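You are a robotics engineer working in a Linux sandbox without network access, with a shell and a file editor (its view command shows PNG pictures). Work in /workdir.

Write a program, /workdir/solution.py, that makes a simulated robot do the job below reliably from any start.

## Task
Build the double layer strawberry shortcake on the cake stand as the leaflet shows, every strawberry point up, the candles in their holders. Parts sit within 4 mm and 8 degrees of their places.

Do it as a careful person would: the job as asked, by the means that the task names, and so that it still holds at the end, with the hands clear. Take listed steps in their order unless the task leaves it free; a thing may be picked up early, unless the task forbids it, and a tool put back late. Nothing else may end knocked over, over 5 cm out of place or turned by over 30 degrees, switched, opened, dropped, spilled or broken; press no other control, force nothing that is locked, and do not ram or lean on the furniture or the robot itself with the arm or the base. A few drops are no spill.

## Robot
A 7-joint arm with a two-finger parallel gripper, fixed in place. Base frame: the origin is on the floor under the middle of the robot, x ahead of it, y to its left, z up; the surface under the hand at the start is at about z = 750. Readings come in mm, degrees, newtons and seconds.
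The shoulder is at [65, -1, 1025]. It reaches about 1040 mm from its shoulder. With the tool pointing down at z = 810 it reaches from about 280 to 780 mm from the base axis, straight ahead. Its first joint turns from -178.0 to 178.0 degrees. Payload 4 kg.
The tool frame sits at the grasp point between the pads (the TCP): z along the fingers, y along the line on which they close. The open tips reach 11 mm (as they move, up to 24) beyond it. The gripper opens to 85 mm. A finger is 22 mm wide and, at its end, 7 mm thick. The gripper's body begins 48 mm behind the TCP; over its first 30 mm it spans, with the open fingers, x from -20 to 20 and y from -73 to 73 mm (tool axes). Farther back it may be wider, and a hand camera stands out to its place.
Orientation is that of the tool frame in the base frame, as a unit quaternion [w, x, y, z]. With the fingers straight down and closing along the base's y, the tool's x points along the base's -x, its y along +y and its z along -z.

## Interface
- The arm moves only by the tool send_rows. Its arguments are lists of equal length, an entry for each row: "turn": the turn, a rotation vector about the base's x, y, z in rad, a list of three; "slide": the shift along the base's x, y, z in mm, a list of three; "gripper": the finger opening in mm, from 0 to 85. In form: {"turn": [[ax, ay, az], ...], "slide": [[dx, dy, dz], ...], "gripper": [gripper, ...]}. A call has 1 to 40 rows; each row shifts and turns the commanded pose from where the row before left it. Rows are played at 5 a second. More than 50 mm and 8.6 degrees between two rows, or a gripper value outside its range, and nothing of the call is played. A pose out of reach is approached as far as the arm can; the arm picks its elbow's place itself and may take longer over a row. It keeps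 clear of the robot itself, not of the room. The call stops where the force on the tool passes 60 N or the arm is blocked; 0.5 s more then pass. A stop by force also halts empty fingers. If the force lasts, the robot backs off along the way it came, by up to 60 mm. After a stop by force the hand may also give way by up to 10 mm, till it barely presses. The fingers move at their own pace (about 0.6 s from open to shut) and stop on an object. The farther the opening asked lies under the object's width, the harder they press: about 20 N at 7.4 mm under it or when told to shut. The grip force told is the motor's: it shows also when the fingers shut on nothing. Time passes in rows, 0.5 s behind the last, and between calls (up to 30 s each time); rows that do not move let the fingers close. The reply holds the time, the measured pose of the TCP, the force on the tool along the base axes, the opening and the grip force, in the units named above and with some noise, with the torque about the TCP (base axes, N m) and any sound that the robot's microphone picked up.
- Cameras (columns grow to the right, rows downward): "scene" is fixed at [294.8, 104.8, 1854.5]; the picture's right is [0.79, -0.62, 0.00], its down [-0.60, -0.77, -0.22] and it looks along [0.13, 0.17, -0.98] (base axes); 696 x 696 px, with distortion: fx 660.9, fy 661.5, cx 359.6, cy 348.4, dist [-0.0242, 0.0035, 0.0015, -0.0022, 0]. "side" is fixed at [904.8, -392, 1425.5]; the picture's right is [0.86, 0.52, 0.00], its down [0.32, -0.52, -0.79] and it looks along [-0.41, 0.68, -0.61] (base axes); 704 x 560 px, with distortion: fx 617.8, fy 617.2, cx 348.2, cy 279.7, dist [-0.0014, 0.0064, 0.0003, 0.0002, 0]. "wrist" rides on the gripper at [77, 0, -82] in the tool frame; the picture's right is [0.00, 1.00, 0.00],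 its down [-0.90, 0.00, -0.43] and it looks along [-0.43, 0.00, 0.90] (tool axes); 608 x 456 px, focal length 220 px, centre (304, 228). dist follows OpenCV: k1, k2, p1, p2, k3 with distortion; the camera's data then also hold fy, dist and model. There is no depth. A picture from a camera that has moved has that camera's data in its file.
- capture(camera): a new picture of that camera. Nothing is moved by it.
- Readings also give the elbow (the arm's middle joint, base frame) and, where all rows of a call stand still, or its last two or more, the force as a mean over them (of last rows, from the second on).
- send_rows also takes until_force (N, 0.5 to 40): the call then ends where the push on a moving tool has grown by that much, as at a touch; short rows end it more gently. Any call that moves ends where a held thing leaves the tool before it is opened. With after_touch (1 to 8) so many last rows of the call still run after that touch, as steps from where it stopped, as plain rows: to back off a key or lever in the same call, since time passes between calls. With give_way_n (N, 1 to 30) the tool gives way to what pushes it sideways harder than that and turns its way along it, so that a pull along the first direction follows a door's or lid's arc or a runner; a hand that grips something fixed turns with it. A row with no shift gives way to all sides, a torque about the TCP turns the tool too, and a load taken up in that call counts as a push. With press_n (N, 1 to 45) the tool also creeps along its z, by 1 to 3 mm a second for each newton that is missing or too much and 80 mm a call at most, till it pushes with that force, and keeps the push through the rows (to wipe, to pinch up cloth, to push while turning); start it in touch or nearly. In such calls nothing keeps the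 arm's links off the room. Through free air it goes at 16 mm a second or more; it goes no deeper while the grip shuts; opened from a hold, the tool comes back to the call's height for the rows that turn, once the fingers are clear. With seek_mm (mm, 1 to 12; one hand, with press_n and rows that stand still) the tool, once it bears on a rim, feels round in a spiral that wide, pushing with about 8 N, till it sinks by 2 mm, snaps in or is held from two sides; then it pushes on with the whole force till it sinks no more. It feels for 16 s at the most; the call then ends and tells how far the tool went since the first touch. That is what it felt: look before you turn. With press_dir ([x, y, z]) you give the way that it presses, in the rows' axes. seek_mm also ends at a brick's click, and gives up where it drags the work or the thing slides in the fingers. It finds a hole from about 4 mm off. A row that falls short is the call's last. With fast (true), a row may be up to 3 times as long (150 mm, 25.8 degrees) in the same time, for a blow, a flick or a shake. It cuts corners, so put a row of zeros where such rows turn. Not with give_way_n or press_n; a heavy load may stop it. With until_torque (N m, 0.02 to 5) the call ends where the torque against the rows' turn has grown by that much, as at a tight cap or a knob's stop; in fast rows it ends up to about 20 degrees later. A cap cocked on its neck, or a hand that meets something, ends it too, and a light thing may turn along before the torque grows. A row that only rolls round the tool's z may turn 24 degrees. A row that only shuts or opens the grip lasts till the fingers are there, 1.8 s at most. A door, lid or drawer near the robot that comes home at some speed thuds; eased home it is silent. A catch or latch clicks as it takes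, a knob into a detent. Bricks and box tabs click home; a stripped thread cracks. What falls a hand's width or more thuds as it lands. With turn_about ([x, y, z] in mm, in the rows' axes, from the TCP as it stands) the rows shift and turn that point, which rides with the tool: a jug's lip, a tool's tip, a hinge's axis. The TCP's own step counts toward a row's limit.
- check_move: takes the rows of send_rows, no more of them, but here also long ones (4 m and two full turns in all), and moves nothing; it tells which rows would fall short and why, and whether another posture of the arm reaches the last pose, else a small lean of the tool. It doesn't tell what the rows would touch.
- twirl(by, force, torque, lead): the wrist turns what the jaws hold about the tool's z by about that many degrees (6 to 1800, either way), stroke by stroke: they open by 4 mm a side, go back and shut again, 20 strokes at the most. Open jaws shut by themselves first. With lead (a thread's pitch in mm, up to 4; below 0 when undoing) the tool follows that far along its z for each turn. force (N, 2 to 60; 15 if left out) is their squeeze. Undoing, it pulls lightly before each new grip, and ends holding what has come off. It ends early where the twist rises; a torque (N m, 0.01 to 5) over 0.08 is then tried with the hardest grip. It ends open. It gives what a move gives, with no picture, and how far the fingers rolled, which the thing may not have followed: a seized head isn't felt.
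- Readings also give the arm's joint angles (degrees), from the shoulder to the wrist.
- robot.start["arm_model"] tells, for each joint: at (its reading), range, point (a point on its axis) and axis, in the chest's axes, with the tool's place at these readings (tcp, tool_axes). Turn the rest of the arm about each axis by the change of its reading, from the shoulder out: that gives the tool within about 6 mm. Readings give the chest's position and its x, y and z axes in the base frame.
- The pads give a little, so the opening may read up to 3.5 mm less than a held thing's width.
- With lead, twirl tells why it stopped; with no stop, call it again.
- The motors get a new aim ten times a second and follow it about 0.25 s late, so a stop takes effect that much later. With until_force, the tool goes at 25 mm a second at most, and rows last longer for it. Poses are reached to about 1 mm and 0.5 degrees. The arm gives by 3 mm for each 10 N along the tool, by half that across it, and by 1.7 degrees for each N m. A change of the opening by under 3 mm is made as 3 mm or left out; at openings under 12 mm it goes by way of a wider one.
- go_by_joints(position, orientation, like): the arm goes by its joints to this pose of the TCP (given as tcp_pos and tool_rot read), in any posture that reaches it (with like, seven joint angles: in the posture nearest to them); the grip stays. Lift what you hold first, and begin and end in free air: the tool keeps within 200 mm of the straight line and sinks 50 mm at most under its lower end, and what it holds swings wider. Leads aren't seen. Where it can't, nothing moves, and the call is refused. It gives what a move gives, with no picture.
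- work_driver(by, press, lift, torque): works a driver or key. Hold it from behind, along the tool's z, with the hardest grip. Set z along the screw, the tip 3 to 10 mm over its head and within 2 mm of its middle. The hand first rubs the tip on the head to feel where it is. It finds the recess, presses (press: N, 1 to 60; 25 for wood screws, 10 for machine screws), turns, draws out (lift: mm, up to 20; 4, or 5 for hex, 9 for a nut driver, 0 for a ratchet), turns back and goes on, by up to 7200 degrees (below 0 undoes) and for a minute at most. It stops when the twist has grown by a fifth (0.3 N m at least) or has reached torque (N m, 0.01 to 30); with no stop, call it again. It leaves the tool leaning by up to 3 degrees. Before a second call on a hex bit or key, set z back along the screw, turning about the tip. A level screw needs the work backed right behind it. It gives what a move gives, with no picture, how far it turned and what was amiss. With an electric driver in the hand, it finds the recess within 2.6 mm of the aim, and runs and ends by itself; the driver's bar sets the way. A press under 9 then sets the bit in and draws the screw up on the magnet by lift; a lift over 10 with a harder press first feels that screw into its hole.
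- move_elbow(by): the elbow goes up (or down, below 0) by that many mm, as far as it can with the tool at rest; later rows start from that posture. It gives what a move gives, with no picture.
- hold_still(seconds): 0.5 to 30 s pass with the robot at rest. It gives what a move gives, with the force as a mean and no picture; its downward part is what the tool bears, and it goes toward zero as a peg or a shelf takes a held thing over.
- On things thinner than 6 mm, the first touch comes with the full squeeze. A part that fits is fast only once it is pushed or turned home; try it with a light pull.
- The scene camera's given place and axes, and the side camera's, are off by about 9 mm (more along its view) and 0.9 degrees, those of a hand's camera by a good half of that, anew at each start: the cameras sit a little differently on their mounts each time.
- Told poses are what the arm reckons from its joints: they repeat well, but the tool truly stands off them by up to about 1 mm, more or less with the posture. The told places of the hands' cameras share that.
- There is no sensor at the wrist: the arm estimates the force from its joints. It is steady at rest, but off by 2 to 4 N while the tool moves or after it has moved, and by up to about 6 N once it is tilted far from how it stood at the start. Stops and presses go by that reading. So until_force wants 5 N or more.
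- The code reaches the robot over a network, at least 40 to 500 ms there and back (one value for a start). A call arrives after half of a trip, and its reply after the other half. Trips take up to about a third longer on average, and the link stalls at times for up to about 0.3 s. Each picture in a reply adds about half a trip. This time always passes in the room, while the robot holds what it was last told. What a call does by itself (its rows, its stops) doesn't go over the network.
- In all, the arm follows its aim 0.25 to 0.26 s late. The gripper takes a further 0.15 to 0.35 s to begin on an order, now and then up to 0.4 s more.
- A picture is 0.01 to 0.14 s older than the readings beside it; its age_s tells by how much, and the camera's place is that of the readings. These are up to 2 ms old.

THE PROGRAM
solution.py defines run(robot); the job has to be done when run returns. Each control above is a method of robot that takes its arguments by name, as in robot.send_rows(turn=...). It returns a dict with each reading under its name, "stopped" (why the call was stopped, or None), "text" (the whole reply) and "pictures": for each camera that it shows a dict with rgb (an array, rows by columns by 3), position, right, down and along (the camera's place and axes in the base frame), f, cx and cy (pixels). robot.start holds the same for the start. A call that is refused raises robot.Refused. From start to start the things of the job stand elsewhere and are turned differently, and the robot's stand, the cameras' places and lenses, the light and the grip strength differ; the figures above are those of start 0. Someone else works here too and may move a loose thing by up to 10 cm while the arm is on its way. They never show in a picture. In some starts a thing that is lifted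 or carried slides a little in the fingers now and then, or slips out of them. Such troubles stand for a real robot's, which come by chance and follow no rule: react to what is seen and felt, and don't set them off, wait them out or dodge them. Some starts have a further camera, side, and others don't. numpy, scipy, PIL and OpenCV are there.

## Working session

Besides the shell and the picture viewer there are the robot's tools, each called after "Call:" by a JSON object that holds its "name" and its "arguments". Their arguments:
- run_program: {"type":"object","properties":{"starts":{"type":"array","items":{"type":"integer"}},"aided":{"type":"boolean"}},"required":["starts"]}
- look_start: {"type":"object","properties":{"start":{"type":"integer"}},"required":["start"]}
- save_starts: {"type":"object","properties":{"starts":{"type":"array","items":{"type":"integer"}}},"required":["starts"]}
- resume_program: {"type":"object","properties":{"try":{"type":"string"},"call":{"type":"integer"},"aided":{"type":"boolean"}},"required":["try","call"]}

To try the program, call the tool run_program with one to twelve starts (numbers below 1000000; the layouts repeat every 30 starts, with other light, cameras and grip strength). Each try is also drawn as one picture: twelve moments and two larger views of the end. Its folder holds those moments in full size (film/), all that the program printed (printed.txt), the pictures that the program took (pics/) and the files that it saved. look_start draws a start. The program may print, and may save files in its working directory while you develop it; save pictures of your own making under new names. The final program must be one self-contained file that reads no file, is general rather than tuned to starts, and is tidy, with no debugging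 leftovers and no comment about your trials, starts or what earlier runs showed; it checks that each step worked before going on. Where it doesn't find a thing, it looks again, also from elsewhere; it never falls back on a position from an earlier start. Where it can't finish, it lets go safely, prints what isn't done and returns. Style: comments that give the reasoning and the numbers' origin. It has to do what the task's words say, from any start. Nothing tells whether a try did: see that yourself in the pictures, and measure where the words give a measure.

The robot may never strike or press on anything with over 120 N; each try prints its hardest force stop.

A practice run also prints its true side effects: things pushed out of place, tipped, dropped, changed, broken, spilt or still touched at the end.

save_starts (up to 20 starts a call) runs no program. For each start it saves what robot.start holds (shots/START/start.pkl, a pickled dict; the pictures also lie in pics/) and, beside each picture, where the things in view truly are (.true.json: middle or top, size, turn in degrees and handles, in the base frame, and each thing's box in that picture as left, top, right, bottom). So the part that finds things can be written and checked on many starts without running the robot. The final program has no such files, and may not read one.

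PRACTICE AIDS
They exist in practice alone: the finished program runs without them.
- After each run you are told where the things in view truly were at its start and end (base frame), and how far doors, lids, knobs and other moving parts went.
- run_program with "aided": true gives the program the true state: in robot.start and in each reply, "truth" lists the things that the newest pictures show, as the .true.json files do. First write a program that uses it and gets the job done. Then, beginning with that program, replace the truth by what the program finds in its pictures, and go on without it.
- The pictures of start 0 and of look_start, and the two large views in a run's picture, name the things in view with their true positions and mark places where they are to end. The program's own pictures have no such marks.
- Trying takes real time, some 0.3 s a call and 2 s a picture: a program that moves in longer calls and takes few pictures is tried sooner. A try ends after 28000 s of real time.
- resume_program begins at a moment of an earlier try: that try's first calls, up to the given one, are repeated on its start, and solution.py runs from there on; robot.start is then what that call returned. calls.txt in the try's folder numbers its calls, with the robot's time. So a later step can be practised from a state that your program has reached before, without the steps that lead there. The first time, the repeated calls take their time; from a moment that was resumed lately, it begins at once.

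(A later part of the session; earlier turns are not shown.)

Call:
{"name": "run_program", "arguments": {"starts": [3,13], "aided": true}}

```text
start 3: the program ran to its end; ended at 623 s after 485 calls; force stops 0; side effects: none; picture: runs/051_start3/film.png
truly, at the start (base frame, mm): cake stand middle [547.0, 365.0, 777.0], turned -45.0 degrees; bottom sponge layer middle [363.0, 584.0, 825.0], turned -35.0 degrees; top sponge layer middle [767.0, 181.0, 816.0], turned -35.0 degrees; hulled strawberry middle [298.0, 349.0, 777.0], turned -45.0 degrees; hulled strawberry middle [319.0, 421.0, 777.0], turned 2.0 degrees; hulled strawberry middle [244.0, 397.0, 777.0], turned 49.0 degrees; hulled strawberry middle [268.0, 471.0, 777.0], turned 96.0 degrees; hulled strawberry middle [196.0, 451.0, 777.0], turned 143.0 degrees; hulled strawberry middle [212.0, 518.0, 777.0], turned -170.0 degrees; hulled strawberry middle [148.0, 504.0, 777.0], turned -123.0 degrees; hulled strawberry middle [530.0, 114.0, 777.0], turned -76.0 degrees; hulled strawberry middle [600.0, 133.0, 777.0], turned -29.0 degrees; hulled strawberry middle [585.0, 67.0, 777.0], turned 18.0 degrees; hulled strawberry middle [650.0, 81.0, 777.0], turned 65.0 degrees; hulled strawberry middle [633.0, 14.0, 777.0], turned 112.0 degrees; hulled strawberry middle [705.0, 34.0, 777.0], turned 159.0 degrees
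truly, at the end (base frame, mm): cake stand middle [547.0, 365.0, 777.0], turned -45.0 degrees; bottom sponge layer middle [363.0, 584.0, 825.0], turned -35.0 degrees; top sponge layer middle [766.0, 181.0, 816.0], turned -35.0 degrees; hulled strawberry middle [298.0, 348.0, 777.0], turned -45.0 degrees; hulled strawberry middle [318.0, 421.0, 777.0], turned 2.0 degrees; hulled strawberry middle [243.0, 397.0, 777.0], turned 49.0 degrees; hulled strawberry middle [268.0, 471.0, 777.0], turned 96.0 degrees; hulled strawberry middle [196.0, 451.0, 777.0], turned 143.0 degrees; hulled strawberry middle [212.0, 518.0, 777.0], turned -170.0 degrees; hulled strawberry middle [148.0, 504.0, 777.0], turned -123.0 degrees; hulled strawberry middle [530.0, 114.0, 777.0], turned -77.0 degrees; hulled strawberry middle [600.0, 133.0, 777.0], turned -29.0 degrees; hulled strawberry middle [584.0, 67.0, 777.0], turned 18.0 degrees; hulled strawberry middle [650.0, 81.0, 777.0], turned 65.0 degrees; hulled strawberry middle [633.0, 13.0, 777.0], turned 112.0 degrees; hulled strawberry middle [705.0, 35.0, 777.0], turned 158.0 degrees

start 13: the program ran to its end; ended at 684 s after 464 calls; force stops 0; side effects: none; picture: runs/051_start13/film.png
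truly, at the start (base frame, mm): cake stand middle [547.0, 365.0, 777.0], turned -45.0 degrees; bottom sponge layer middle [363.0, 584.0, 825.0], turned -35.0 degrees; top sponge layer middle [767.0, 181.0, 816.0], turned -35.0 degrees; hulled strawberry middle [298.0, 349.0, 777.0], turned -45.0 degrees; hulled strawberry middle [319.0, 421.0, 777.0], turned 2.0 degrees; hulled strawberry middle [244.0, 397.0, 777.0], turned 49.0 degrees; hulled strawberry middle [268.0, 471.0, 777.0], turned 96.0 degrees; hulled strawberry middle [196.0, 451.0, 777.0], turned 143.0 degrees; hulled strawberry middle [212.0, 518.0, 777.0], turned -170.0 degrees; hulled strawberry middle [148.0, 504.0, 777.0], turned -123.0 degrees; hulled strawberry middle [530.0, 114.0, 777.0], turned -76.0 degrees; hulled strawberry middle [600.0, 133.0, 777.0], turned -29.0 degrees; hulled strawberry middle [585.0, 67.0, 777.0], turned 18.0 degrees; hulled strawberry middle [650.0, 81.0, 777.0], turned 65.0 degrees; hulled strawberry middle [633.0, 14.0, 777.0], turned 112.0 degrees; hulled strawberry middle [705.0, 34.0, 777.0], turned 159.0 degrees
truly, at the end (base frame, mm): cake stand middle [547.0, 365.0, 777.0], turned -45.0 degrees; bottom sponge layer middle [363.0, 584.0, 825.0], turned -35.0 degrees; top sponge layer middle [766.0, 181.0, 816.0], turned -35.0 degrees; hulled strawberry middle [297.0, 349.0, 777.0], turned -45.0 degrees; hulled strawberry middle [319.0, 421.0, 777.0], turned -2.0 degrees; hulled strawberry middle [244.0, 396.0, 777.0], turned 49.0 degrees; hulled strawberry middle [267.0, 471.0, 777.0], turned 96.0 degrees; hulled strawberry middle [196.0, 451.0, 777.0], turned 142.0 degrees; hulled strawberry middle [212.0, 518.0, 777.0], turned -168.0 degrees;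 hulled strawberry middle [148.0, 503.0, 777.0], turned -122.0 degrees; hulled strawberry middle [530.0, 114.0, 777.0], turned -76.0 degrees; hulled strawberry middle [600.0, 133.0, 777.0], turned -29.0 degrees; hulled strawberry middle [585.0, 67.0, 777.0], turned 18.0 degrees; hulled strawberry middle [650.0, 81.0, 777.0], turned 65.0 degrees; hulled strawberry middle [633.0, 14.0, 777.0], turned 112.0 degrees; hulled strawberry middle [705.0, 34.0, 777.0], turned 159.0 degrees
```

```bash
cd /workdir && for s in 3 13; do echo start $s; sed 's/ | /|/g' runs/051_start$s/log.txt | sort -s -t'|' -k2.1,2.4; done
```

```text
start 3
{(27.2, 0): (0, 19), (27.2, 1): (6, 19), (27.5, 0): (0, 19), (27.5, 1): (1, 19), (27.35, 0): (0, 18), (27.35, 1): (0, 18)}
b0 |27.2 1.2:27.6/0.4 27.6/0.5|26.7 1.0:27.1/0.6 27.1/1.1
b3 |27.2 1.2:28.1/0.3 28.1/0.4|26.7 1.2:27.6/1.5 27.6/1.9
b6 |27.2 1.4:27.6/0.2 27.6/0.2|26.7 1.0:27.1/1.4 27.1/1.1
b3 |27.2 1.2:27.6/0.1 27.6/0.0|26.7 1.2:27.1/1.1 27.1/0.5
b6 |27.2 1.2:28.1/1.0 28.1/1.2|26.7 1.2:27.6/2.3 27.6/1.5
b3 |27.2 1.2:28.1/1.2 28.1/0.9|26.7 1.0:26.9/14.8 30.4/0.0 EVENT
b6 |27.2 1.2:28.1/1.5 28.1/1.1|26.7 1.2:27.6/0.9 27.6/1.8
b4 |27.2 1.2:28.1/1.1 27.6/0.3|26.7 1.4:27.1/0.9 27.1/1.8
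b0 |27.2 1.2:28.1/1.6 28.1/0.9|26.7 2.0:30.4/0.0 26.5/0.0 EVENT
b5 |27.2 1.0:28.1/1.1 28.1/1.4|26.7 1.2:27.6/1.6 27.6/1.3
b4 |27.2 1.0:28.1/0.8 28.1/1.2|26.7 1.0:24.8/17.9 30.4/0.0 EVENT
b9 |27.2 1.2:27.6/0.6 27.6/1.0|26.7 1.2:27.6/1.4 27.6/1.1
b12 |27.2 1.3:28.1/0.7 28.1/1.2|26.7 1.2:27.1/1.1 27.6/1.2
b9 |27.2 1.2:28.1/0.7 28.1/0.6|26.7 1.2:27.6/1.6 27.6/1.5
b12 |27.2 1.2:28.1/1.3 28.1/0.5|26.7 1.2:26.0/20.6 26.5/0.2 EVENT
b9 |27.2 1.2:28.1/0.8 28.1/0.8|26.7 2.1:26.9/0.7 26.9/1.1 EVENT
b7 |27.2 1.2:27.6/0.5 28.1/0.3|26.7 1.0:27.6/2.1 27.6/1.6
b11 |27.2 1.2:28.1/1.1 28.1/0.8|26.7 1.2:27.6/1.3 27.6/1.6
b10 |27.2 1.3:28.1/0.2 28.1/0.4|26.7 2.0:30.4/0.1 26.9/0.6 EVENT
b2 |27.4 1.2:28.1/0.9 28.1/1.0|26.9 1.2:27.6/1.3 27.6/1.2
b5 |27.4 1.2:28.1/0.7 28.1/0.4|26.9 1.0:27.6/1.4 27.6/1.4
b2 |27.4 1.6:28.1/0.8 28.1/1.2|26.9 1.0:27.6/1.8 27.6/1.3
b5 |27.4 1.2:27.6/0.2 27.6/0.0|26.9 1.2:27.6/1.1 27.6/1.7
b2 |27.4 1.2:28.1/1.2 28.1/1.3|26.9 1.0:27.6/1.6 27.6/1.4
b5 |27.4 1.2:27.6/0.2 27.6/1.0|26.9 1.2:27.6/1.1 27.6/1.7
b2 |27.4 1.1:28.1/1.2 28.1/0.8|26.9 1.2:27.6/1.2 27.6/1.7
b6 |27.4 1.2:28.1/1.1 28.1/0.4|26.9 1.0:27.6/1.4 27.6/1.1
b4 |27.4 1.2:28.1/0.0 28.1/0.1|26.9 1.2:27.6/1.0 27.6/1.4
b2 |27.4 1.2:28.1/1.0 28.1/0.4|26.9 1.2:27.6/1.1 27.6/1.6
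b8 |27.4 1.2:27.6/0.8 27.6/0.3|26.9 1.0:27.6/1.9 27.6/2.0
b11 |27.4 1.1:28.1/0.4 28.1/0.0|26.9 1.3:27.6/1.3 27.6/1.0
b8 |27.4 1.0:28.1/1.3 28.1/1.2|26.9 1.0:27.6/1.6 27.6/1.2
b11 |27.4 1.2:28.1/0.8 28.1/1.3|26.9 1.0:27.6/1.3 27.6/2.0
b8 |27.4 1.2:28.1/0.7 28.1/0.6|26.9 1.2:27.6/1.7 27.6/1.5
b11 |27.4 1.0:28.1/1.2 28.1/1.1|26.9 1.2:27.6/1.3 27.6/1.7
b10 |27.4 1.0:27.6/0.5 27.6/0.6|26.9 1.2:27.6/1.2 27.6/1.6
b8 |27.4 1.4:28.1/1.0 28.1/1.4|26.9 1.0:27.6/1.2 27.6/1.4
b1 |27.5 1.2:28.3/0.3 28.3/0.9|27.0 1.8:27.6/0.1 27.6/0.0 EVENT
b4 |27.5 1.2:28.1/1.2 28.1/1.0|27.0 1.2:27.6/1.1 27.6/1.5
b0 |27.5 1.2:28.3/0.1 28.1/0.4|27.0 1.2:28.1/1.3 28.1/0.8
b4 |27.5 1.0:28.1/0.0 28.1/0.0|27.0 1.0:27.6/1.0 27.6/1.4
b0 |27.5 1.0:28.1/0.7 28.1/1.6|27.0 1.2:27.6/1.8 27.6/1.7
b4 |27.5 1.2:28.1/0.4 28.1/0.6|27.0 1.1:27.6/1.4 27.6/1.2
b0 |27.5 1.2:28.1/0.9 28.1/1.1|27.0 1.2:27.6/1.7 27.6/1.9
b5 |27.5 1.2:28.1/1.6 28.1/1.0|27.0 1.2:27.6/1.9 27.6/1.5
b2 |27.5 1.2:28.1/0.7 28.1/1.1|27.0 1.2:27.6/1.4 27.6/0.5
b6 |27.5 1.2:28.1/0.5 28.1/1.0|27.0 1.2:27.6/0.8 27.6/1.1
b7 |27.5 1.2:27.6/1.0 27.6/0.3|27.0 1.2:27.1/1.8 27.1/1.5
b10 |27.5 1.2:27.6/0.3 27.6/0.9|27.0 1.2:27.6/0.7 27.6/0.5
b7 |27.5 1.2:28.1/1.3 28.1/1.1|27.0 1.0:27.6/2.2 27.6/2.1
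b10 |27.5 1.2:27.6/1.1 27.6/0.1|27.0 1.1:27.6/1.9 27.6/2.2
b7 |27.5 1.2:28.1/1.0 28.1/1.0|27.0 1.2:27.6/2.0 28.1/1.2
b10 |27.5 1.2:28.1/0.2 28.1/0.0|27.0 1.2:27.6/1.1 27.6/0.7
b8 |27.5 1.2:27.6/1.5 27.6/1.0|27.0 1.0:27.6/2.0 27.6/1.3
b7 |27.5 1.2:28.1/1.3 28.1/1.4|27.0 1.2:27.6/1.9 27.6/1.5
b11 |27.5 1.0:27.6/0.3 27.6/0.2|27.0 1.2:27.1/0.7 27.1/0.7
start 13
{(27.2, 0): (0, 19), (27.2, 1): (0, 19), (27.5, 0): (0, 19), (27.5, 1): (0, 19), (27.35, 0): (0, 18), (27.35, 1): (0, 18)}
b0 |27.2 1.4:27.7/0.8 27.7/0.8|26.7 1.1:27.0/1.5 27.4/1.5
b3 |27.2 1.6:27.7/1.6 27.7/1.6|26.7 1.4:27.7/1.9 27.7/2.7
b6 |27.2 1.4:27.4/0.7 27.4/0.3|26.7 1.4:27.0/1.4 27.0/1.7
b2 |27.2 1.2:27.7/2.0 27.7/1.8|26.7 1.4:27.7/2.4 27.7/2.8
b5 |27.2 1.4:27.7/0.6 27.7/0.8|26.7 1.3:27.4/2.2 27.4/2.1
b1 |27.2 1.4:27.7/1.8 27.7/1.7|26.7 1.4:27.7/2.2 27.7/2.8
b4 |27.2 1.6:28.1/1.3 28.1/1.5|26.7 1.2:27.7/2.6 27.7/2.4
b0 |27.2 1.4:27.7/1.8 27.7/2.1|26.7 1.2:27.7/3.0 27.7/2.3
b3 |27.2 1.4:27.7/2.0 27.7/1.6|26.7 1.4:27.4/2.2 27.4/2.3
b6 |27.2 1.3:27.7/0.6 27.7/0.8|26.7 1.2:27.0/1.6 27.0/1.2
b2 |27.2 1.4:27.7/1.1 27.7/1.7|26.7 1.3:27.7/2.2 27.7/2.3
b5 |27.2 1.2:27.7/0.9 27.7/0.8|26.7 1.6:27.0/1.8 27.4/1.7
b1 |27.2 1.4:27.7/1.6 27.7/2.0|26.7 1.4:27.4/2.0 27.4/3.3
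b4 |27.2 1.3:28.1/1.6 28.1/1.0|26.7 1.2:27.7/2.1 27.7/2.2
b0 |27.2 1.4:27.7/1.3 27.7/1.9|26.7 1.4:27.4/2.8 27.4/2.2
b3 |27.2 1.3:28.1/1.0 28.1/0.5|26.7 1.2:27.7/1.6 27.7/2.5
b6 |27.2 1.4:27.7/1.0 27.7/0.8|26.7 1.1:27.0/1.6 27.0/2.1
b2 |27.2 1.4:27.7/1.7 27.7/1.6|26.7 1.3:27.4/2.7 27.4/2.9
b5 |27.2 1.4:27.7/1.4 27.7/1.2|26.7 1.4:27.7/2.7 27.7/2.4
b2 |27.4 1.2:28.1/0.7 28.1/0.9|26.9 1.8:27.7/1.2 27.7/1.7
b5 |27.4 1.3:28.1/0.0 28.1/0.0|26.9 1.3:27.4/1.1 27.4/1.0
b1 |27.4 1.3:27.7/0.7 27.7/0.7|26.9 1.4:27.4/1.7 27.4/1.6
b4 |27.4 1.2:28.1/0.5 28.1/0.5|26.9 1.4:27.4/1.7 27.4/1.9
b0 |27.4 1.4:27.7/1.8 27.7/0.8|26.9 1.3:27.7/1.9 27.7/2.1
b3 |27.4 1.2:28.1/0.8 28.1/0.7|26.9 1.4:27.7/1.5 27.7/1.9
b6 |27.4 1.4:27.7/0.0 27.7/0.0|26.9 1.5:27.0/1.4 27.0/1.4
b2 |27.4 1.4:27.7/0.4 27.7/0.5|26.9 1.4:27.0/1.3 27.0/1.3
b5 |27.4 1.3:28.1/0.4 28.1/1.0|26.9 1.4:27.7/1.7 27.7/1.8
b1 |27.4 1.2:27.7/0.9 27.7/0.8|26.9 1.6:27.4/1.2 27.4/1.1
b4 |27.4 1.4:27.7/0.8 27.7/1.2|26.9 1.2:27.4/1.8 27.4/1.2
b0 |27.4 1.2:27.7/0.4 27.7/0.0|26.9 1.4:27.0/1.3 27.0/1.8
b3 |27.4 1.2:28.1/0.9 28.1/1.2|26.9 1.4:27.7/1.8 27.7/1.8
b6 |27.4 1.4:27.7/0.2 27.7/0.1|26.9 1.2:27.0/1.1 27.0/1.5
b2 |27.4 1.4:27.4/0.5 27.4/0.9|26.9 1.4:27.4/0.3 27.4/0.4
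b5 |27.4 1.4:27.7/1.4 27.7/2.0|26.9 1.4:27.7/1.7 27.7/2.0
b1 |27.4 1.4:27.7/0.5 27.7/0.8|26.9 1.4:27.0/1.4 27.4/1.7
b4 |27.4 1.4:27.7/0.6 27.7/0.7|26.9 1.4:27.4/2.0 27.4/2.0
b1 |27.5 1.4:28.1/0.2 28.1/0.6|27.0 1.3:27.7/1.7 27.7/1.5
b4 |27.5 1.4:27.7/1.0 27.7/1.9|27.0 1.4:28.1/1.3 28.1/1.0
b0 |27.5 1.4:28.1/0.7 28.1/1.0|27.0 1.3:27.7/2.2 27.7/1.6
b3 |27.5 1.4:28.5/0.3 28.5/1.1|27.0 1.3:27.7/0.9 27.7/1.5
b6 |27.5 1.4:28.1/0.1 28.1/0.1|27.0 1.2:27.4/0.4 27.4/0.9
b2 |27.5 1.4:27.7/0.9 27.7/1.0|27.0 1.2:27.7/0.2 27.7/0.2
b5 |27.5 1.6:27.7/0.9 27.7/0.8|27.0 1.2:27.7/0.5 27.7/0.5
b1 |27.5 1.4:28.1/0.2 28.1/0.2|27.0 1.4:27.7/1.0 27.7/1.2
b4 |27.5 1.4:28.5/0.4 28.5/0.4|27.0 1.1:27.7/1.3 27.7/1.8
b0 |27.5 1.4:28.1/0.4 28.1/0.6|27.0 1.2:27.7/1.7 27.7/1.1
b3 |27.5 1.3:28.5/0.6 28.5/0.5|27.0 1.2:27.7/1.3 27.7/1.3
b6 |27.5 1.3:28.1/0.5 28.1/0.3|27.0 1.3:27.7/1.7 27.7/1.2
b2 |27.5 1.3:28.1/0.5 28.1/0.7|27.0 1.3:27.7/0.9 27.7/1.4
b5 |27.5 1.3:27.7/1.4 27.7/1.3|27.0 1.4:27.7/0.1 27.7/0.2
b1 |27.5 1.3:28.1/0.1 28.1/0.0|27.0 1.3:27.4/0.8 27.4/0.8
b4 |27.5 1.4:27.7/1.5 28.1/1.6|27.0 1.4:27.7/3.0 27.7/2.8
b0 |27.5 1.2:28.1/1.0 28.1/0.4|27.0 1.2:27.7/1.5 27.7/1.8
b3 |27.5 1.4:28.1/0.1 28.1/0.1|27.0 1.4:27.4/0.9 27.4/0.4
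b6 |27.5 1.4:28.5/0.6 28.5/0.4|27.0 1.2:27.7/1.5 27.7/0.8
```

```bash
cd /workdir && ls -la . src dev runs | head -150 && wc -l src/* && cat mk.sh
```

```text
.:
total 120
drwxr-xr-x 10 agent agent  4096 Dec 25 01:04 .
drwxr-xr-x 22 root  root   4096 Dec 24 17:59 ..
drwxr-xr-x  2 agent agent  4096 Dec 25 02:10 dev
-rwxr-xr-x  1 agent agent   254 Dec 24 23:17 mk.sh
drwxr-xr-x  4 agent agent  4096 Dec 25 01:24 old
drwxr-xr-x  2 agent agent  4096 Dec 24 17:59 pics
drwxr-xr-x 77 agent agent  4096 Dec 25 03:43 runs
drwxr-xr-x 22 agent agent  4096 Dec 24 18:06 shots
-rw-r--r--  1 agent agent 75121 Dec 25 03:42 solution.py
drwxr-xr-x  2 agent agent  4096 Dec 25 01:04 src
drwxr-xr-x  3 agent agent  4096 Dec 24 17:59 start0
drwxr-xr-x  2 agent agent  4096 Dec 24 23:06 view

dev:
total 348
drwxr-xr-x  2 agent agent 4096 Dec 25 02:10 .
drwxr-xr-x 10 agent agent 4096 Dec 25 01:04 ..
-rw-r--r--  1 agent agent 3492 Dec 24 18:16 ba0.py
-rw-r--r--  1 agent agent 2393 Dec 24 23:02 cal1.py
-rw-r--r--  1 agent agent 1105 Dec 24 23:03 cal2.py
-rw-r--r--  1 agent agent  708 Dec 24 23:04 cal3.py
-rw-r--r--  1 agent agent 1213 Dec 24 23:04 cal4.py
-rw-r--r--  1 agent agent  547 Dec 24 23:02 col.py
-rw-r--r--  1 agent agent  292 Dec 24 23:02 common.py
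-rw-r--r--  1 agent agent  603 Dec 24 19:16 crop.py
-rw-r--r--  1 agent agent  976 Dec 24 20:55 dent.py
-rw-r--r--  1 agent agent 1070 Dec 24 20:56 dent2.py
-rw-r--r--  1 agent agent  421 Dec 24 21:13 dent3.py
-rw-r--r--  1 agent agent  530 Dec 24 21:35 dent4.py
-rw-r--r--  1 agent agent 1348 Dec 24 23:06 dim1.py
-rw-r--r--  1 agent agent 1780 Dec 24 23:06 dim2.py
-rw-r--r--  1 agent agent 1794 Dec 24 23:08 dim3.py
-rw-r--r--  1 agent agent 1130 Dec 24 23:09 dim4.py
-rw-r--r--  1 agent agent 1155 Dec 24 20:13 ds.py
-rw-r--r--  1 agent agent  605 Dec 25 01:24 e1.py
-rw-r--r--  1 agent agent  491 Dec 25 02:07 e2.py
-rw-r--r--  1 agent agent 2138 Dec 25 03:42 e3.py
-rw-r--r--  1 agent agent 1555 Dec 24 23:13 f1.py
-rw-r--r--  1 agent agent  286 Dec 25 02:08 fw.py
-rw-r--r--  1 agent agent 1430 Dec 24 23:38 g1.py
-rw-r--r--  1 agent agent  667 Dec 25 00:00 g2.py
-rw-r--r--  1 agent agent 2021 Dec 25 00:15 g3.py
-rw-r--r--  1 agent agent 1217 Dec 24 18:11 geo.py
-rw-r--r--  1 agent agent  280 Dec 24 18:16 he0.npy
-rw-r--r--  1 agent agent 1197 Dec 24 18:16 leaf.py
-rw-r--r--  1 agent agent  176 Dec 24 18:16 leafplane.npy
-rw-r--r--  1 agent agent 4070 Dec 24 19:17 lib0.py
-rw-r--r--  1 agent agent 4315 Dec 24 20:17 lib1.py
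-rw-r--r--  1 agent agent 2322 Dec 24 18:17 m1.py
-rw-r--r--  1 agent agent  714 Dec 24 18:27 m2.py
-rw-r--r--  1 agent agent 1363 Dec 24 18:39 m3.py
-rw-r--r--  1 agent agent  523 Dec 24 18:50 m4.py
-rw-r--r--  1 agent agent  654 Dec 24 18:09 mont.py
-rw-r--r--  1 agent agent 1060 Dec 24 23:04 mount.pkl
-rw-r--r--  1 agent agent 1060 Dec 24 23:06 mount2.pkl
-rw-r--r--  1 agent agent 1060 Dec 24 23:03 mount_lin.pkl
-rw-r--r--  1 agent agent 1060 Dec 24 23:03 mount_lin2.pkl
-rw-r--r--  1 agent agent 1060 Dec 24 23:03 mount_log.pkl
-rw-r--r--  1 agent agent 1060 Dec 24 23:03 mount_nrm.pkl
-rw-r--r--  1 agent agent 1325 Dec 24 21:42 reach.py
-rw-r--r--  1 agent agent  633 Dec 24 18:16 rect.py
-rw-r--r--  1 agent agent  359 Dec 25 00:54 s1.py
-rw-r--r--  1 agent agent 1359 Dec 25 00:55 s2.py
-rw-r--r--  1 agent agent 2740 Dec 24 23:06 shapes0.py
-rw-r--r--  1 agent agent 1333 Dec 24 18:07 t1.py
-rw-r--r--  1 agent agent 1157 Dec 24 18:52 t10.py
-rw-r--r--  1 agent agent  986 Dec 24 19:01 t11.py
-rw-r--r--  1 agent agent 1073 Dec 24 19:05 t12.py
-rw-r--r--  1 agent agent 1485 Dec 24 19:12 t13.py
-rw-r--r--  1 agent agent 1488 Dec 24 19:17 t14.py
-rw-r--r--  1 agent agent  616 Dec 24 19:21 t15.py
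-rw-r--r--  1 agent agent 1815 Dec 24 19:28 t16.py
-rw-r--r--  1 agent agent 1561 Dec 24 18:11 t2.py
-rw-r--r--  1 agent agent 2256 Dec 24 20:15 t20.py
-rw-r--r--  1 agent agent  624 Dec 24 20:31 t21.py
-rw-r--r--  1 agent agent 1002 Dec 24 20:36 t22.py
-rw-r--r--  1 agent agent 1996 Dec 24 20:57 t23.py
-rw-r--r--  1 agent agent 1833 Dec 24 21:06 t24.py
-rw-r--r--  1 agent agent  561 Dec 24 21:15 t25.py
-rw-r--r--  1 agent agent 2162 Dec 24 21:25 t27.py
-rw-r--r--  1 agent agent 1984 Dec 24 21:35 t28.py
-rw-r--r--  1 agent agent 2146 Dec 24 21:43 t29.py
-rw-r--r--  1 agent agent 1084 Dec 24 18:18 t3.py
-rw-r--r--  1 agent agent 1111 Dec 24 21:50 t30.py
-rw-r--r--  1 agent agent 1838 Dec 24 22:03 t31.py
-rw-r--r--  1 agent agent 1213 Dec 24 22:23 t32.py
-rw-r--r--  1 agent agent 1339 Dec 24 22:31 t33.py
-rw-r--r--  1 agent agent 1649 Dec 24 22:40 t34.py
-rw-r--r--  1 agent agent 1116 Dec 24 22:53 t35.py
-rw-r--r--  1 agent agent 1033 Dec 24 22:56 t36.py
-rw-r--r--  1 agent agent 1392 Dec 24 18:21 t4.py
-rw-r--r--  1 agent agent  930 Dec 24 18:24 t5.py
-rw-r--r--  1 agent agent 1174 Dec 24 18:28 t6.py
-rw-r--r--  1 agent agent 1035 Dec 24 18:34 t7.py
-rw-r--r--  1 agent agent 1062 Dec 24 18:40 t8.py
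-rw-r--r--  1 agent agent  982 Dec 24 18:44 t9.py
-rw-r--r--  1 agent agent  841 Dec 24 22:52 tin.py
-rw-r--r--  1 agent agent  871 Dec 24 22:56 tin2.py
-rw-r--r--  1 agent agent 2352 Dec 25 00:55 v1.py
-rw-r--r--  1 agent agent 4395 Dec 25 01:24 wrap.py

runs:
total 308
drwxr-xr-x 77 agent agent 4096 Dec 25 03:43 .
drwxr-xr-x 10 agent agent 4096 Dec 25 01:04 ..
drwxr-xr-x  4 agent agent 4096 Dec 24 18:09 002_start0
drwxr-xr-x  4 agent agent 4096 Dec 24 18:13 003_start0
drwxr-xr-x  4 agent agent 4096 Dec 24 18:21 004_start0
drwxr-xr-x  4 agent agent 4096 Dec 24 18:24 005_start0
drwxr-xr-x  4 agent agent 4096 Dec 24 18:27 006_start0
drwxr-xr-x  4 agent agent 4096 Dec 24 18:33 007_start0
drwxr-xr-x  4 agent agent 4096 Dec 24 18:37 008_start0
drwxr-xr-x  4 agent agent 4096 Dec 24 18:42 009_start0
drwxr-xr-x  4 agent agent 4096 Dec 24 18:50 010_start0
drwxr-xr-x  4 agent agent 4096 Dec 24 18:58 011_start0
drwxr-xr-x  4 agent agent 4096 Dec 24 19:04 012_start0
drwxr-xr-x  4 agent agent 4096 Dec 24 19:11 013_start0
drwxr-xr-x  4 agent agent 4096 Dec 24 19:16 014_start0
drwxr-xr-x  4 agent agent 4096 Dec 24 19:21 015_start0
drwxr-xr-x  4 agent agent 4096 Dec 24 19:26 016_start0
drwxr-xr-x  4 agent agent 4096 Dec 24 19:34 017_start0
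drwxr-xr-x  4 agent agent 4096 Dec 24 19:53 018_start1
drwxr-xr-x  4 agent agent 4096 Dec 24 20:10 019_start11
drwxr-xr-x  4 agent agent 4096 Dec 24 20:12 019_start13
drwxr-xr-x  4 agent agent 4096 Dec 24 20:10 019_start2
drwxr-xr-x  4 agent agent 4096 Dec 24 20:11 019_start3
drwxr-xr-x  4 agent agent 4096 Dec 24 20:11 019_start4
drwxr-xr-x  4 agent agent 4096 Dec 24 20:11 019_start5
drwxr-xr-x  4 agent agent 4096 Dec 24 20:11 019_start6
drwxr-xr-x  4 agent agent 4096 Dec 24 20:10 019_start7
drwxr-xr-x  4 agent agent 4096 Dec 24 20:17 020_start11
drwxr-xr-x  4 agent agent 4096 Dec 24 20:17 020_start13
drwxr-xr-x  4 agent agent 4096 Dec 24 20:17 020_start5
drwxr-xr-x  4 agent agent 4096 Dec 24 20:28 021_start11
drwxr-xr-x  4 agent agent 4096 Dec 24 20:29 021_start13
drwxr-xr-x  4 agent agent 4096 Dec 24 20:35 022_start13
drwxr-xr-x  4 agent agent 4096 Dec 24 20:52 023_start13
drwxr-xr-x  4 agent agent 4096 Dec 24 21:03 024_start11
drwxr-xr-x  4 agent agent 4096 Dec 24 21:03 024_start13
drwxr-xr-x  4 agent agent 4096 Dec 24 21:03 024_start7
drwxr-xr-x  4 agent agent 4096 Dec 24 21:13 025_start13
drwxr-xr-x  4 agent agent 4096 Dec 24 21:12 025_start5
drwxr-xr-x  4 agent agent 4096 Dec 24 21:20 026_start13
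drwxr-xr-x  4 agent agent 4096 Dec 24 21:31 027_start11
drwxr-xr-x  4 agent agent 4096 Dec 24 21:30 027_start13
drwxr-xr-x  4 agent agent 4096 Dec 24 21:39 028_start11
drwxr-xr-x  4 agent agent 4096 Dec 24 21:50 029_start11
drwxr-xr-x  4 agent agent 4096 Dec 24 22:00 030_start11
  148 src/a1.py
   93 src/p1_geometry.py
   50 src/p2_kit.py
  253 src/p3_vision.py
  160 src/p4_hand.py
  254 src/p5_bench.py
  533 src/p6_job.py
 1491 total
#!/bin/bash
# ./mk.sh [dev [experiment]]
cd /workdir; cat src/p[0-9]_*.py > solution.py
if [ -n "$1" ]; then cat dev/wrap.py >> solution.py; fi
if [ -n "$2" ]; then cat dev/$2.py >> solution.py; fi
python -c "import ast;exec(open('solution.py').read())"
```

```bash
cd /workdir && cat src/p1_geometry.py src/p2_kit.py src/p3_vision.py
```

```text
import contextlib
import itertools
from collections import namedtuple

import cv2
import numpy as np
from scipy import ndimage
from scipy.optimize import least_squares
from scipy.spatial.transform import Rotation

# ---------------------------------------------------------------------------------------------
# Geometry. Lengths are in mm, angles in degrees, forces in N, all in the base frame.
# ---------------------------------------------------------------------------------------------

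UP = np.array([0., 0., 1.])
Pose = namedtuple('Pose', 'pos rot')


def flat(azimuth, length=1.):
    """The level vector of this direction and length."""
    return length * np.array([np.cos(np.radians(azimuth)), np.sin(np.radians(azimuth)), 0.])


def azimuth_of(vector):
    return np.degrees(np.arctan2(vector[1], vector[0]))


def wrap(angle, period=360.):
    return (angle + period / 2) % period - period / 2


def at(point, z):
    """The point, moved to the height z."""
    return np.array([point[0], point[1], z], float)


def apart(a, b):
    """The distance of two points as seen from above."""
    return float(np.hypot(a[0] - b[0], a[1] - b[1]))


def spin(axis, angle):
    return Rotation.from_rotvec(np.radians(angle) * np.asarray(axis, float)).as_matrix()


def standing(pos, yaw=0.):
    return Pose(np.array(pos, float), spin(UP, yaw))


def pointed(pos, axis):
    """A pose of a round thing whose own z lies along `axis`."""
    return Pose(pos, spin(flat(azimuth_of(axis) + 90), np.degrees(np.arctan2(np.hypot(*axis[:2]), axis[2]))))


def yaw_of(pose):
    return azimuth_of(pose.rot[:, 0])


def tilt_of(pose):
    return np.degrees(np.arccos(np.clip(pose.rot[2, 2], -1, 1)))


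def placed(pose, points):
    """Points of a body's own frame, for the body at this pose."""
    return pose.pos + np.asarray(points, float) @ pose.rot.T


def chain(outer, inner):
    return Pose(placed(outer, inner.pos), outer.rot @ inner.rot)


def inverse(pose):
    return Pose(-pose.pos @ pose.rot, pose.rot.T)


def turned(pose, rot, pivot):
    return Pose(pivot + rot @ (pose.pos - pivot), rot @ pose.rot)


def shifted(pose, by):
    return Pose(pose.pos + by, pose.rot)


def between(start, end, share):
    turn = Rotation.from_matrix(end.rot @ start.rot.T).as_rotvec(degrees=True)
    return Pose(start.pos + (end.pos - start.pos) * share, spin(turn, share) @ start.rot)


def varied(pose, change):
    """The pose, shifted by change[:3] and turned by change[3:] along and about its own axes."""
    return chain(pose, Pose(change[:3], spin(change[3:], 1.)))


# ---------------------------------------------------------------------------------------------
# The kit. Sizes were measured in calibrated hand-camera pictures and by touch. Where a thing
# stands, and how high the board lies, is never assumed: that is looked up in every run.
# ---------------------------------------------------------------------------------------------

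STAND_RADIUS = 122.7
RIM_HEIGHT = 28.7         # the stand's rim, above the board
DISH_HEIGHT = 24.5        # the floor of its dish, above the board
TIN_RADIUS = 62.          # each layer waits on an upturned tin that stands loose on the board
TIN_HEIGHT = 28.
LAYER_RADIUS = 97.5
LAYER_THICKNESS = 38.     # a layer's frame sits in the middle of its upper face
PEAK_HEIGHT = 32.         # the cream peaks of the bottom layer, which carry the top layer
HOLDER_HEIGHT = 14.2
BERRY_WIDTH = 27.4
CANDLE_FOOT = 9.          # above the board, while the candle stands in its socket
SOCKET_DEPTH = 13.        # so much of it is hidden there, and again in its holder

PEAKS = [flat(22.5 + 45 * k, 80.) for k in range(8)]
GAPS = [flat(45 * k, 76.) for k in range(8)]          # the lower berries go between the peaks
RINGS = [flat(60 * k, 72.) for k in range(6)]         # the upper ones into rings of cream
HOLDERS = [flat(90 + 120 * k, 27.) for k in range(3)]

# A shape is a list of convex parts. `contrast` is the mix of red, green and blue that is higher
# inside the part's outline than outside it, or None where the light decides which side is darker.
Part = namedtuple('Part', 'cloud contrast')


def lathe(profile, contrast, centre=np.zeros(3), steps=36):
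    """A round part, from its (height, radius) pairs."""
    angles = np.linspace(0, 360, steps, endpoint=False)
    return Part(np.array([centre + flat(a, r) + z * UP for z, r in profile for a in angles]), contrast)


STAND = [lathe([(RIM_HEIGHT, STAND_RADIUS)], (-1, 0, 1), steps=120)]
BOTTOM = ([lathe([(3.4, 15.5), (30.4, 10.2)], None, 1.007 * peak) for peak in PEAKS]
          + [lathe([(10., 37.3)], None, steps=60)])   # the mound of cream in the middle
TOP = ([lathe([(HOLDER_HEIGHT, 4.3)], (-1, -1, 0), holder) for holder in HOLDERS]
       + [lathe([(0, 7.7), (HOLDER_HEIGHT, 7.7)], (0, 1, -1.2), holder) for holder in HOLDERS]
       + [lathe([(4.8, 14.4)], (-1, -1, -1), ring) for ring in RINGS]
       + [lathe([(5.6, 20.6)], (1, 1, 1), ring) for ring in RINGS])
BERRY = [lathe([(-1.2, 5.9), (.8, 8.5), (2.3, 10.6), (3.8, 12.1), (6, 13.2), (8.2, 13.6), (11, 13.7), (13.5, 13.3),
                (16, 12.5), (19.6, 11), (23.7, 8.8), (26.5, 6.8), (28.9, 4.6)], (.6, -1, 0))]
# A candle's frame sits at its foot. Besides the whole of it, there is what stands out of a socket
# or holder, and what stands out of the fingers.
CANDLE = [lathe([(0, 2.), (3, 3.8), (65.5, 3.8), (68.5, 2.)], (1, -2, 1), steps=24)]
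CANDLE_TOP = [lathe([(SOCKET_DEPTH, 3.85), (65.5, 3.8), (68.5, 2.)], (1, -2, 1), steps=24)]
CANDLE_END = [lathe([(0, 2.), (3, 3.8), (28, 3.8)], (1, -2, 1), steps=24)]


class View:
    """A picture and its camera. `mount` corrects the told camera pose, in the camera's axes."""

    def __init__(self, picture, mount=np.zeros(6)):
        axes = np.column_stack([picture['right'], picture['down'], picture['along']])
        self.told = Pose(np.array(picture['position'], float), Rotation.from_matrix(axes).as_matrix())
        self.camera = varied(self.told, mount)
        self.focal = np.array([picture['f'], picture.get('fy', picture['f'])])
        # The told centre counts from the corner of the first pixel, arrays from its middle.
        self.centre = np.array([picture['cx'], picture['cy']]) - .5
        self.rgb = cv2.GaussianBlur(picture['rgb'].astype(np.float32), (0, 0), .7)
        # Ratios of colours are differences of logarithms; the offset calms the grain in the dark.
        self.log = np.log(self.rgb + 10)

    def project(self, points, camera=None):
        camera = self.camera if camera is None else camera
        local = (points - camera.pos) @ camera.rot
        return local[..., :2] / np.maximum(local[..., 2:], 1.) * self.focal + self.centre

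    def ray(self, pixel):
        return self.camera.rot @ np.append((pixel - self.centre) / self.focal, 1.)

    def on_level(self, pixel, z):
        ray = self.ray(pixel)
        return self.camera.pos + ray * (z - self.camera.pos[2]) / ray[2]

    def shows(self, pixels, margin=2):
        size = np.array(self.rgb.shape[1::-1])
        return np.all((pixels >= margin) & (pixels < size - 1 - margin), axis=-1)


def sample(image, pixels):
    """The image's values at an array (rows, columns, 2) of pixels."""
    return cv2.remap(image, pixels.astype(np.float32), None, cv2.INTER_LINEAR, borderMode=cv2.BORDER_REPLICATE)


def outline(view, part, pose):
    """Evenly spread points on a part's outline, in the body's frame, and their outward normals in the picture."""
    pixels = view.project(placed(pose, part.cloud))
    corner = cv2.convexHull(pixels.astype(np.float32), returnPoints=False).ravel()
    corner = np.append(corner, corner[0])
    sides = np.diff(pixels[corner], axis=0)
    length = np.linalg.norm(sides, axis=1) + 1e-9
    ends = np.cumsum(length)
    along = np.linspace(0, ends[-1], int(np.clip(ends[-1] / 2.5, 20, 160)), endpoint=False)
    k = np.searchsorted(ends, along)
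    rest = ((ends[k] - along) / length[k])[:, None]
    points = part.cloud[corner[k]] * rest + part.cloud[corner[k + 1]] * (1 - rest)
    return points, sides[k, ::-1] * [1, -1] / length[k, None]


Edges = namedtuple('Edges', 'view points normals pixels weights')


def find_edges(view, shape, pose, reach):
    """For each point of the outline, the strongest step of colour within `reach` pixels across it."""
    offsets = np.arange(-reach - 1, reach + 1.01, .5)
    middles = offsets[1:-1]
    found = []
    for part in shape:
        points, normals = outline(view, part, pose)
        pixels = view.project(placed(pose, points))
        profile = sample(view.rgb, pixels[:, None] + normals[:, None] * offsets[:, None])
        step = profile[:, :-2] - profile[:, 2:]
        step = np.linalg.norm(step, axis=2) if part.contrast is None else np.maximum(step @ part.contrast, 1e-6)
        best = middles[np.argmax(step * np.exp(-.5 * (middles / reach) ** 2), axis=1)]
        step = step * (abs(middles - best[:, None]) <= 1.5)
        height = step.max(axis=1)
        crest = np.maximum(step - .5 * height[:, None], 0) + 1e-9
        # Faint steps count less; 3 grey levels a pixel is about the cameras' grain.
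        weights = np.minimum(height / max(np.median(height), 3.), 1.) * view.shows(pixels)
        found.append((points, normals, pixels + normals * (crest @ middles / crest.sum(axis=1))[:, None], weights))
    return Edges(view, *map(np.concatenate, zip(*found)))


def edge_gaps(edges, pose, camera=None):
    """How many pixels each found edge lies inside the body's outline."""
    return ((edges.view.project(placed(pose, edges.points), camera) - edges.pixels) * edges.normals).sum(axis=1)


def fit(views, shape, pose, free, reaches=(6, 3, 2)):
    """Moves a shape's outline onto the edges in the pictures. `free` lists the entries of `varied`
    that may change. Returns the pose and the share of the outline that then lies on an edge."""
    basis = np.eye(6)[list(free)]
    for reach in reaches:
        found = [find_edges(view, shape, pose, reach) for view in views]
        weights = np.concatenate([edges.weights for edges in found])

        def gaps(x):
            return np.concatenate([edge_gaps(edges, varied(pose, x @ basis)) for edges in found])

        # The faint pull toward no change keeps a freedom that the pictures do not show at rest.
        x = least_squares(lambda x: np.append(weights * gaps(x), .02 * x), np.zeros(len(basis)),
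                          loss='cauchy', f_scale=reach / 4, max_nfev=15).x
        share = np.mean(weights * (abs(gaps(x)) < 1))
        pose = varied(pose, x @ basis)
    return pose, share


def blobs(mask, least):
    """The pixels of each patch of the mask that has at least so many."""
    labels, _ = ndimage.label(ndimage.binary_fill_holes(mask))
    found = []
    for k, box in enumerate(ndimage.find_objects(labels)):
        rows, columns = np.nonzero(labels[box] == k + 1)
        if len(rows) >= least:
            found.append(np.column_stack([columns + box[1].start, rows + box[0].start]))
    return found


def find_discs(view, mix, z, radius, around, span):
    """Level discs whose `mix` of log colours is higher than that of their surroundings, the clearest
    first, as (contrast, centre). The contrast must hold three quarters of the way round, which
    the corners of the leaflet and the links of the arm do not manage."""
    cell = 4
    steps = np.arange(-span - radius, span + radius, cell)
    grid = np.dstack([*np.meshgrid(steps + around[0], steps + around[1]), np.full((len(steps),) * 2, z)])
    pixels = view.project(grid)
    plan = ndimage.gaussian_filter(sample(view.log @ np.float32(mix), pixels), 1.)

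    def beside(angle, distance):
        return np.roll(plan, -np.round(flat(angle, distance / cell)[1::-1]).astype(int), axis=(0, 1))

    falls = [beside(a, radius - 12) - beside(a, radius + 12) for a in range(0, 360, 15)]
    score = np.quantile(falls, .25, axis=0) + .1 * np.mean(falls, axis=0)
    score *= view.shows(pixels) & (np.linalg.norm(grid[..., :2] - around[:2], axis=2) < span)
    peaks = (score == ndimage.maximum_filter(score, int(2 * radius / cell))) & (score > .1)
    return sorted(zip(score[peaks], grid[peaks]), key=lambda disc: -disc[0])


def fit_layer(view, shape, guess, period):
    """Fits a level layer that is within 2 cm of the guess and turned any way. `period` is the
    turn after which it looks the same."""
    slopes = np.dstack([cv2.Sobel(view.log, -1, *order) for order in ((1, 0), (0, 1))])
    strength = ndimage.gaussian_filter(np.sqrt(np.linalg.norm(slopes, axis=2)), 1.)
    strength -= ndimage.gaussian_filter(strength, 5.)
    steps = np.arange(-21, 22, 3.)
    shifts = np.array([[x, y, 0] for x in steps for y in steps])
    trials = []
    for turn in np.arange(-period / 2, period / 2, 2.5):
        pose = standing(guess.pos, yaw_of(guess) + turn)
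        points = placed(pose, np.concatenate([outline(view, part, pose)[0] for part in shape]))
        scores = sample(strength, view.project(points + shifts[:, None])).mean(axis=1)
        trials.append((scores.max(), shifted(pose, shifts[scores.argmax()])))
    return fit([view], shape, max(trials, key=lambda trial: trial[0])[1], (0, 1, 2, 5), (4, 3, 2))


def pinkness(view):
    """log(R B / G G): about 0 for wood, cream and steel, 0.5 to 0.9 for the candles, over 1 for the
    berries and under -0.6 for the holders. The median takes out the camera's colour cast."""
    pink = view.log @ np.float32([1, -2, 1])
    return pink - np.median(pink)


def red_mask(view):
    """Berries are the only things both pinker than a candle and twice as red as blue."""
    red = (pinkness(view) > .6) & (view.log[..., 0] - view.log[..., 2] > .75)
    return ndimage.binary_opening(ndimage.binary_fill_holes(red), iterations=2)


def pink_mask(view):
    pink = (pinkness(view) > .35) & (view.log[..., 0] - view.log[..., 2] < .9) & (view.rgb[..., 0] > 60)
    return pink & ~ndimage.binary_dilation(red_mask(view), iterations=4)


def covered(view, shape, spots):
    """The pixels of things that stand at these spots, with a margin of three."""
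    mask = np.zeros(view.rgb.shape[:2], np.uint8)
    for spot in spots:
        pixels = view.project(spot + shape[0].cloud)
        if view.shows(pixels).any():
            cv2.fillConvexPoly(mask, cv2.convexHull(np.clip(pixels, -2000, 2000).round().astype(np.int32)), 1)
    return ndimage.binary_dilation(mask, iterations=3)


def crossing(views, patches):
    """The point that is nearest to the rays through the middles of the patches."""
    rays = [view.ray(patch.mean(axis=0)) for view, patch in zip(views, patches)]
    across = [np.eye(3) - np.outer(ray, ray) / (ray @ ray) for ray in rays]
    return np.linalg.solve(sum(across), sum(a @ view.camera.pos for a, view in zip(across, views)))


def fit_stray_berry(views, patches):
    """Tries the berry standing, lying in eight directions and upside down, and keeps the best fit."""
    middle = crossing(views, patches)
    axes = [UP, -UP] + [flat(azimuth) for azimuth in range(0, 360, 45)]
    return max((fit(views, BERRY, pointed(middle - 13 * axis, axis), range(5), (5, 3, 2, 2)) for axis in axes),
               key=lambda fitted: fitted[1])


def fit_stray_candle(views, patches):
    """The candle lies in the plane through each camera and the long axis of its patch. Its ends are
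    shaped alike, so the wick has to tell which is the top."""
    planes = []
    for view, patch in zip(views, patches):
        middle = patch.mean(axis=0)
        _, spread, axes = np.linalg.svd(patch - middle, full_matrices=False)
        planes.append(np.cross(view.ray(middle), view.ray(middle + axes[0] * (spread[0] - spread[1]))))
    axis = np.linalg.svd(planes)[2][-1]
    middle = crossing(views, patches)
    # Where an end is hidden, the middle of the patch is not that of the candle.
    pose, share = max((fit(views, CANDLE, pointed(middle - half * axis, axis), range(5)) for half in (34, 24, 44)),
                      key=lambda fitted: fitted[1])

    def wick(candle):   # how much the line 2 to 6 mm beyond the top differs from both its sides
        total = 0.
        for view in views:
            pixels = view.project(placed(candle, np.outer(np.linspace(70.5, 74.5, 9), UP)))
            along = pixels[-1] - pixels[0]
            across = 2.5 * along[::-1] * [1, -1] / (np.linalg.norm(along) + 1e-9)
            left, line, right = sample(view.log, np.array([pixels - across, pixels, pixels + across])).mean(axis=2)
            total += np.sqrt(np.maximum((line - left) * (line - right), 0)).mean()
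        return total

    return max(pose, pointed(placed(pose, 68.5 * UP), -pose.rot[:, 2]), key=wick), share


# `area` is the least that counts as such a thing in a picture, in square mm: a third of a berry,
# and a fifth of a candle. `radius` is the height of its middle when it lies.
Kind = namedtuple('Kind', 'name shape mask area radius fit')
BERRIES = Kind('berry', BERRY, red_mask, 210., 13., fit_stray_berry)
CANDLES = Kind('candle', CANDLE, pink_mask, 100., 4., fit_stray_candle)


def calibrate(views, board):
    """Finds how the hand camera sits on its mount, and the board's height, from standing berries
    that were seen from many sides. Returns both and the berries' places."""
    spots, sightings = [], []
    for view in views:
        for patch in blobs(red_mask(view), 50):
            spot = at(view.on_level(patch.mean(axis=0), board + 13), board)
            pose, share = fit([view], BERRY, standing(spot), (0, 1, 2), (4, 2))
            if share > .7 and view.shows(patch, 4).all() and abs(pose.pos[2] - board) < 40:
                # The berries stand 7 cm apart, and the uncorrected camera errs by less than 3 cm.
                if all(apart(spot, other) > 30 for other in spots):
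                    spots.append(spot)
                k = np.argmin([apart(spot, other) for other in spots])
                sightings.append((k, find_edges(view, BERRY, pose, 2)))
    if len(sightings) < 2 * len(spots) or len(spots) < 6:
        return None

    def gaps(x):
        return np.concatenate([edges.weights * edge_gaps(edges, standing(at(x[7 + 2 * k:], x[6])),
                                                         varied(edges.view.told, x[:6])) for k, edges in sightings])

    x = np.r_[np.zeros(6), board, np.array(spots)[:, :2].ravel()]
    for loss in ('soft_l1', 'cauchy'):   # the second one lets go of a berry that was moved meanwhile
        x = least_squares(gaps, x, loss=loss, f_scale=.5, x_scale='jac', max_nfev=40).x
    if np.median(abs(gaps(x))) > .5:
        return None
    return x[:6], x[6], [at(spot, x[6]) for spot in x[7:].reshape(-1, 2)]
```

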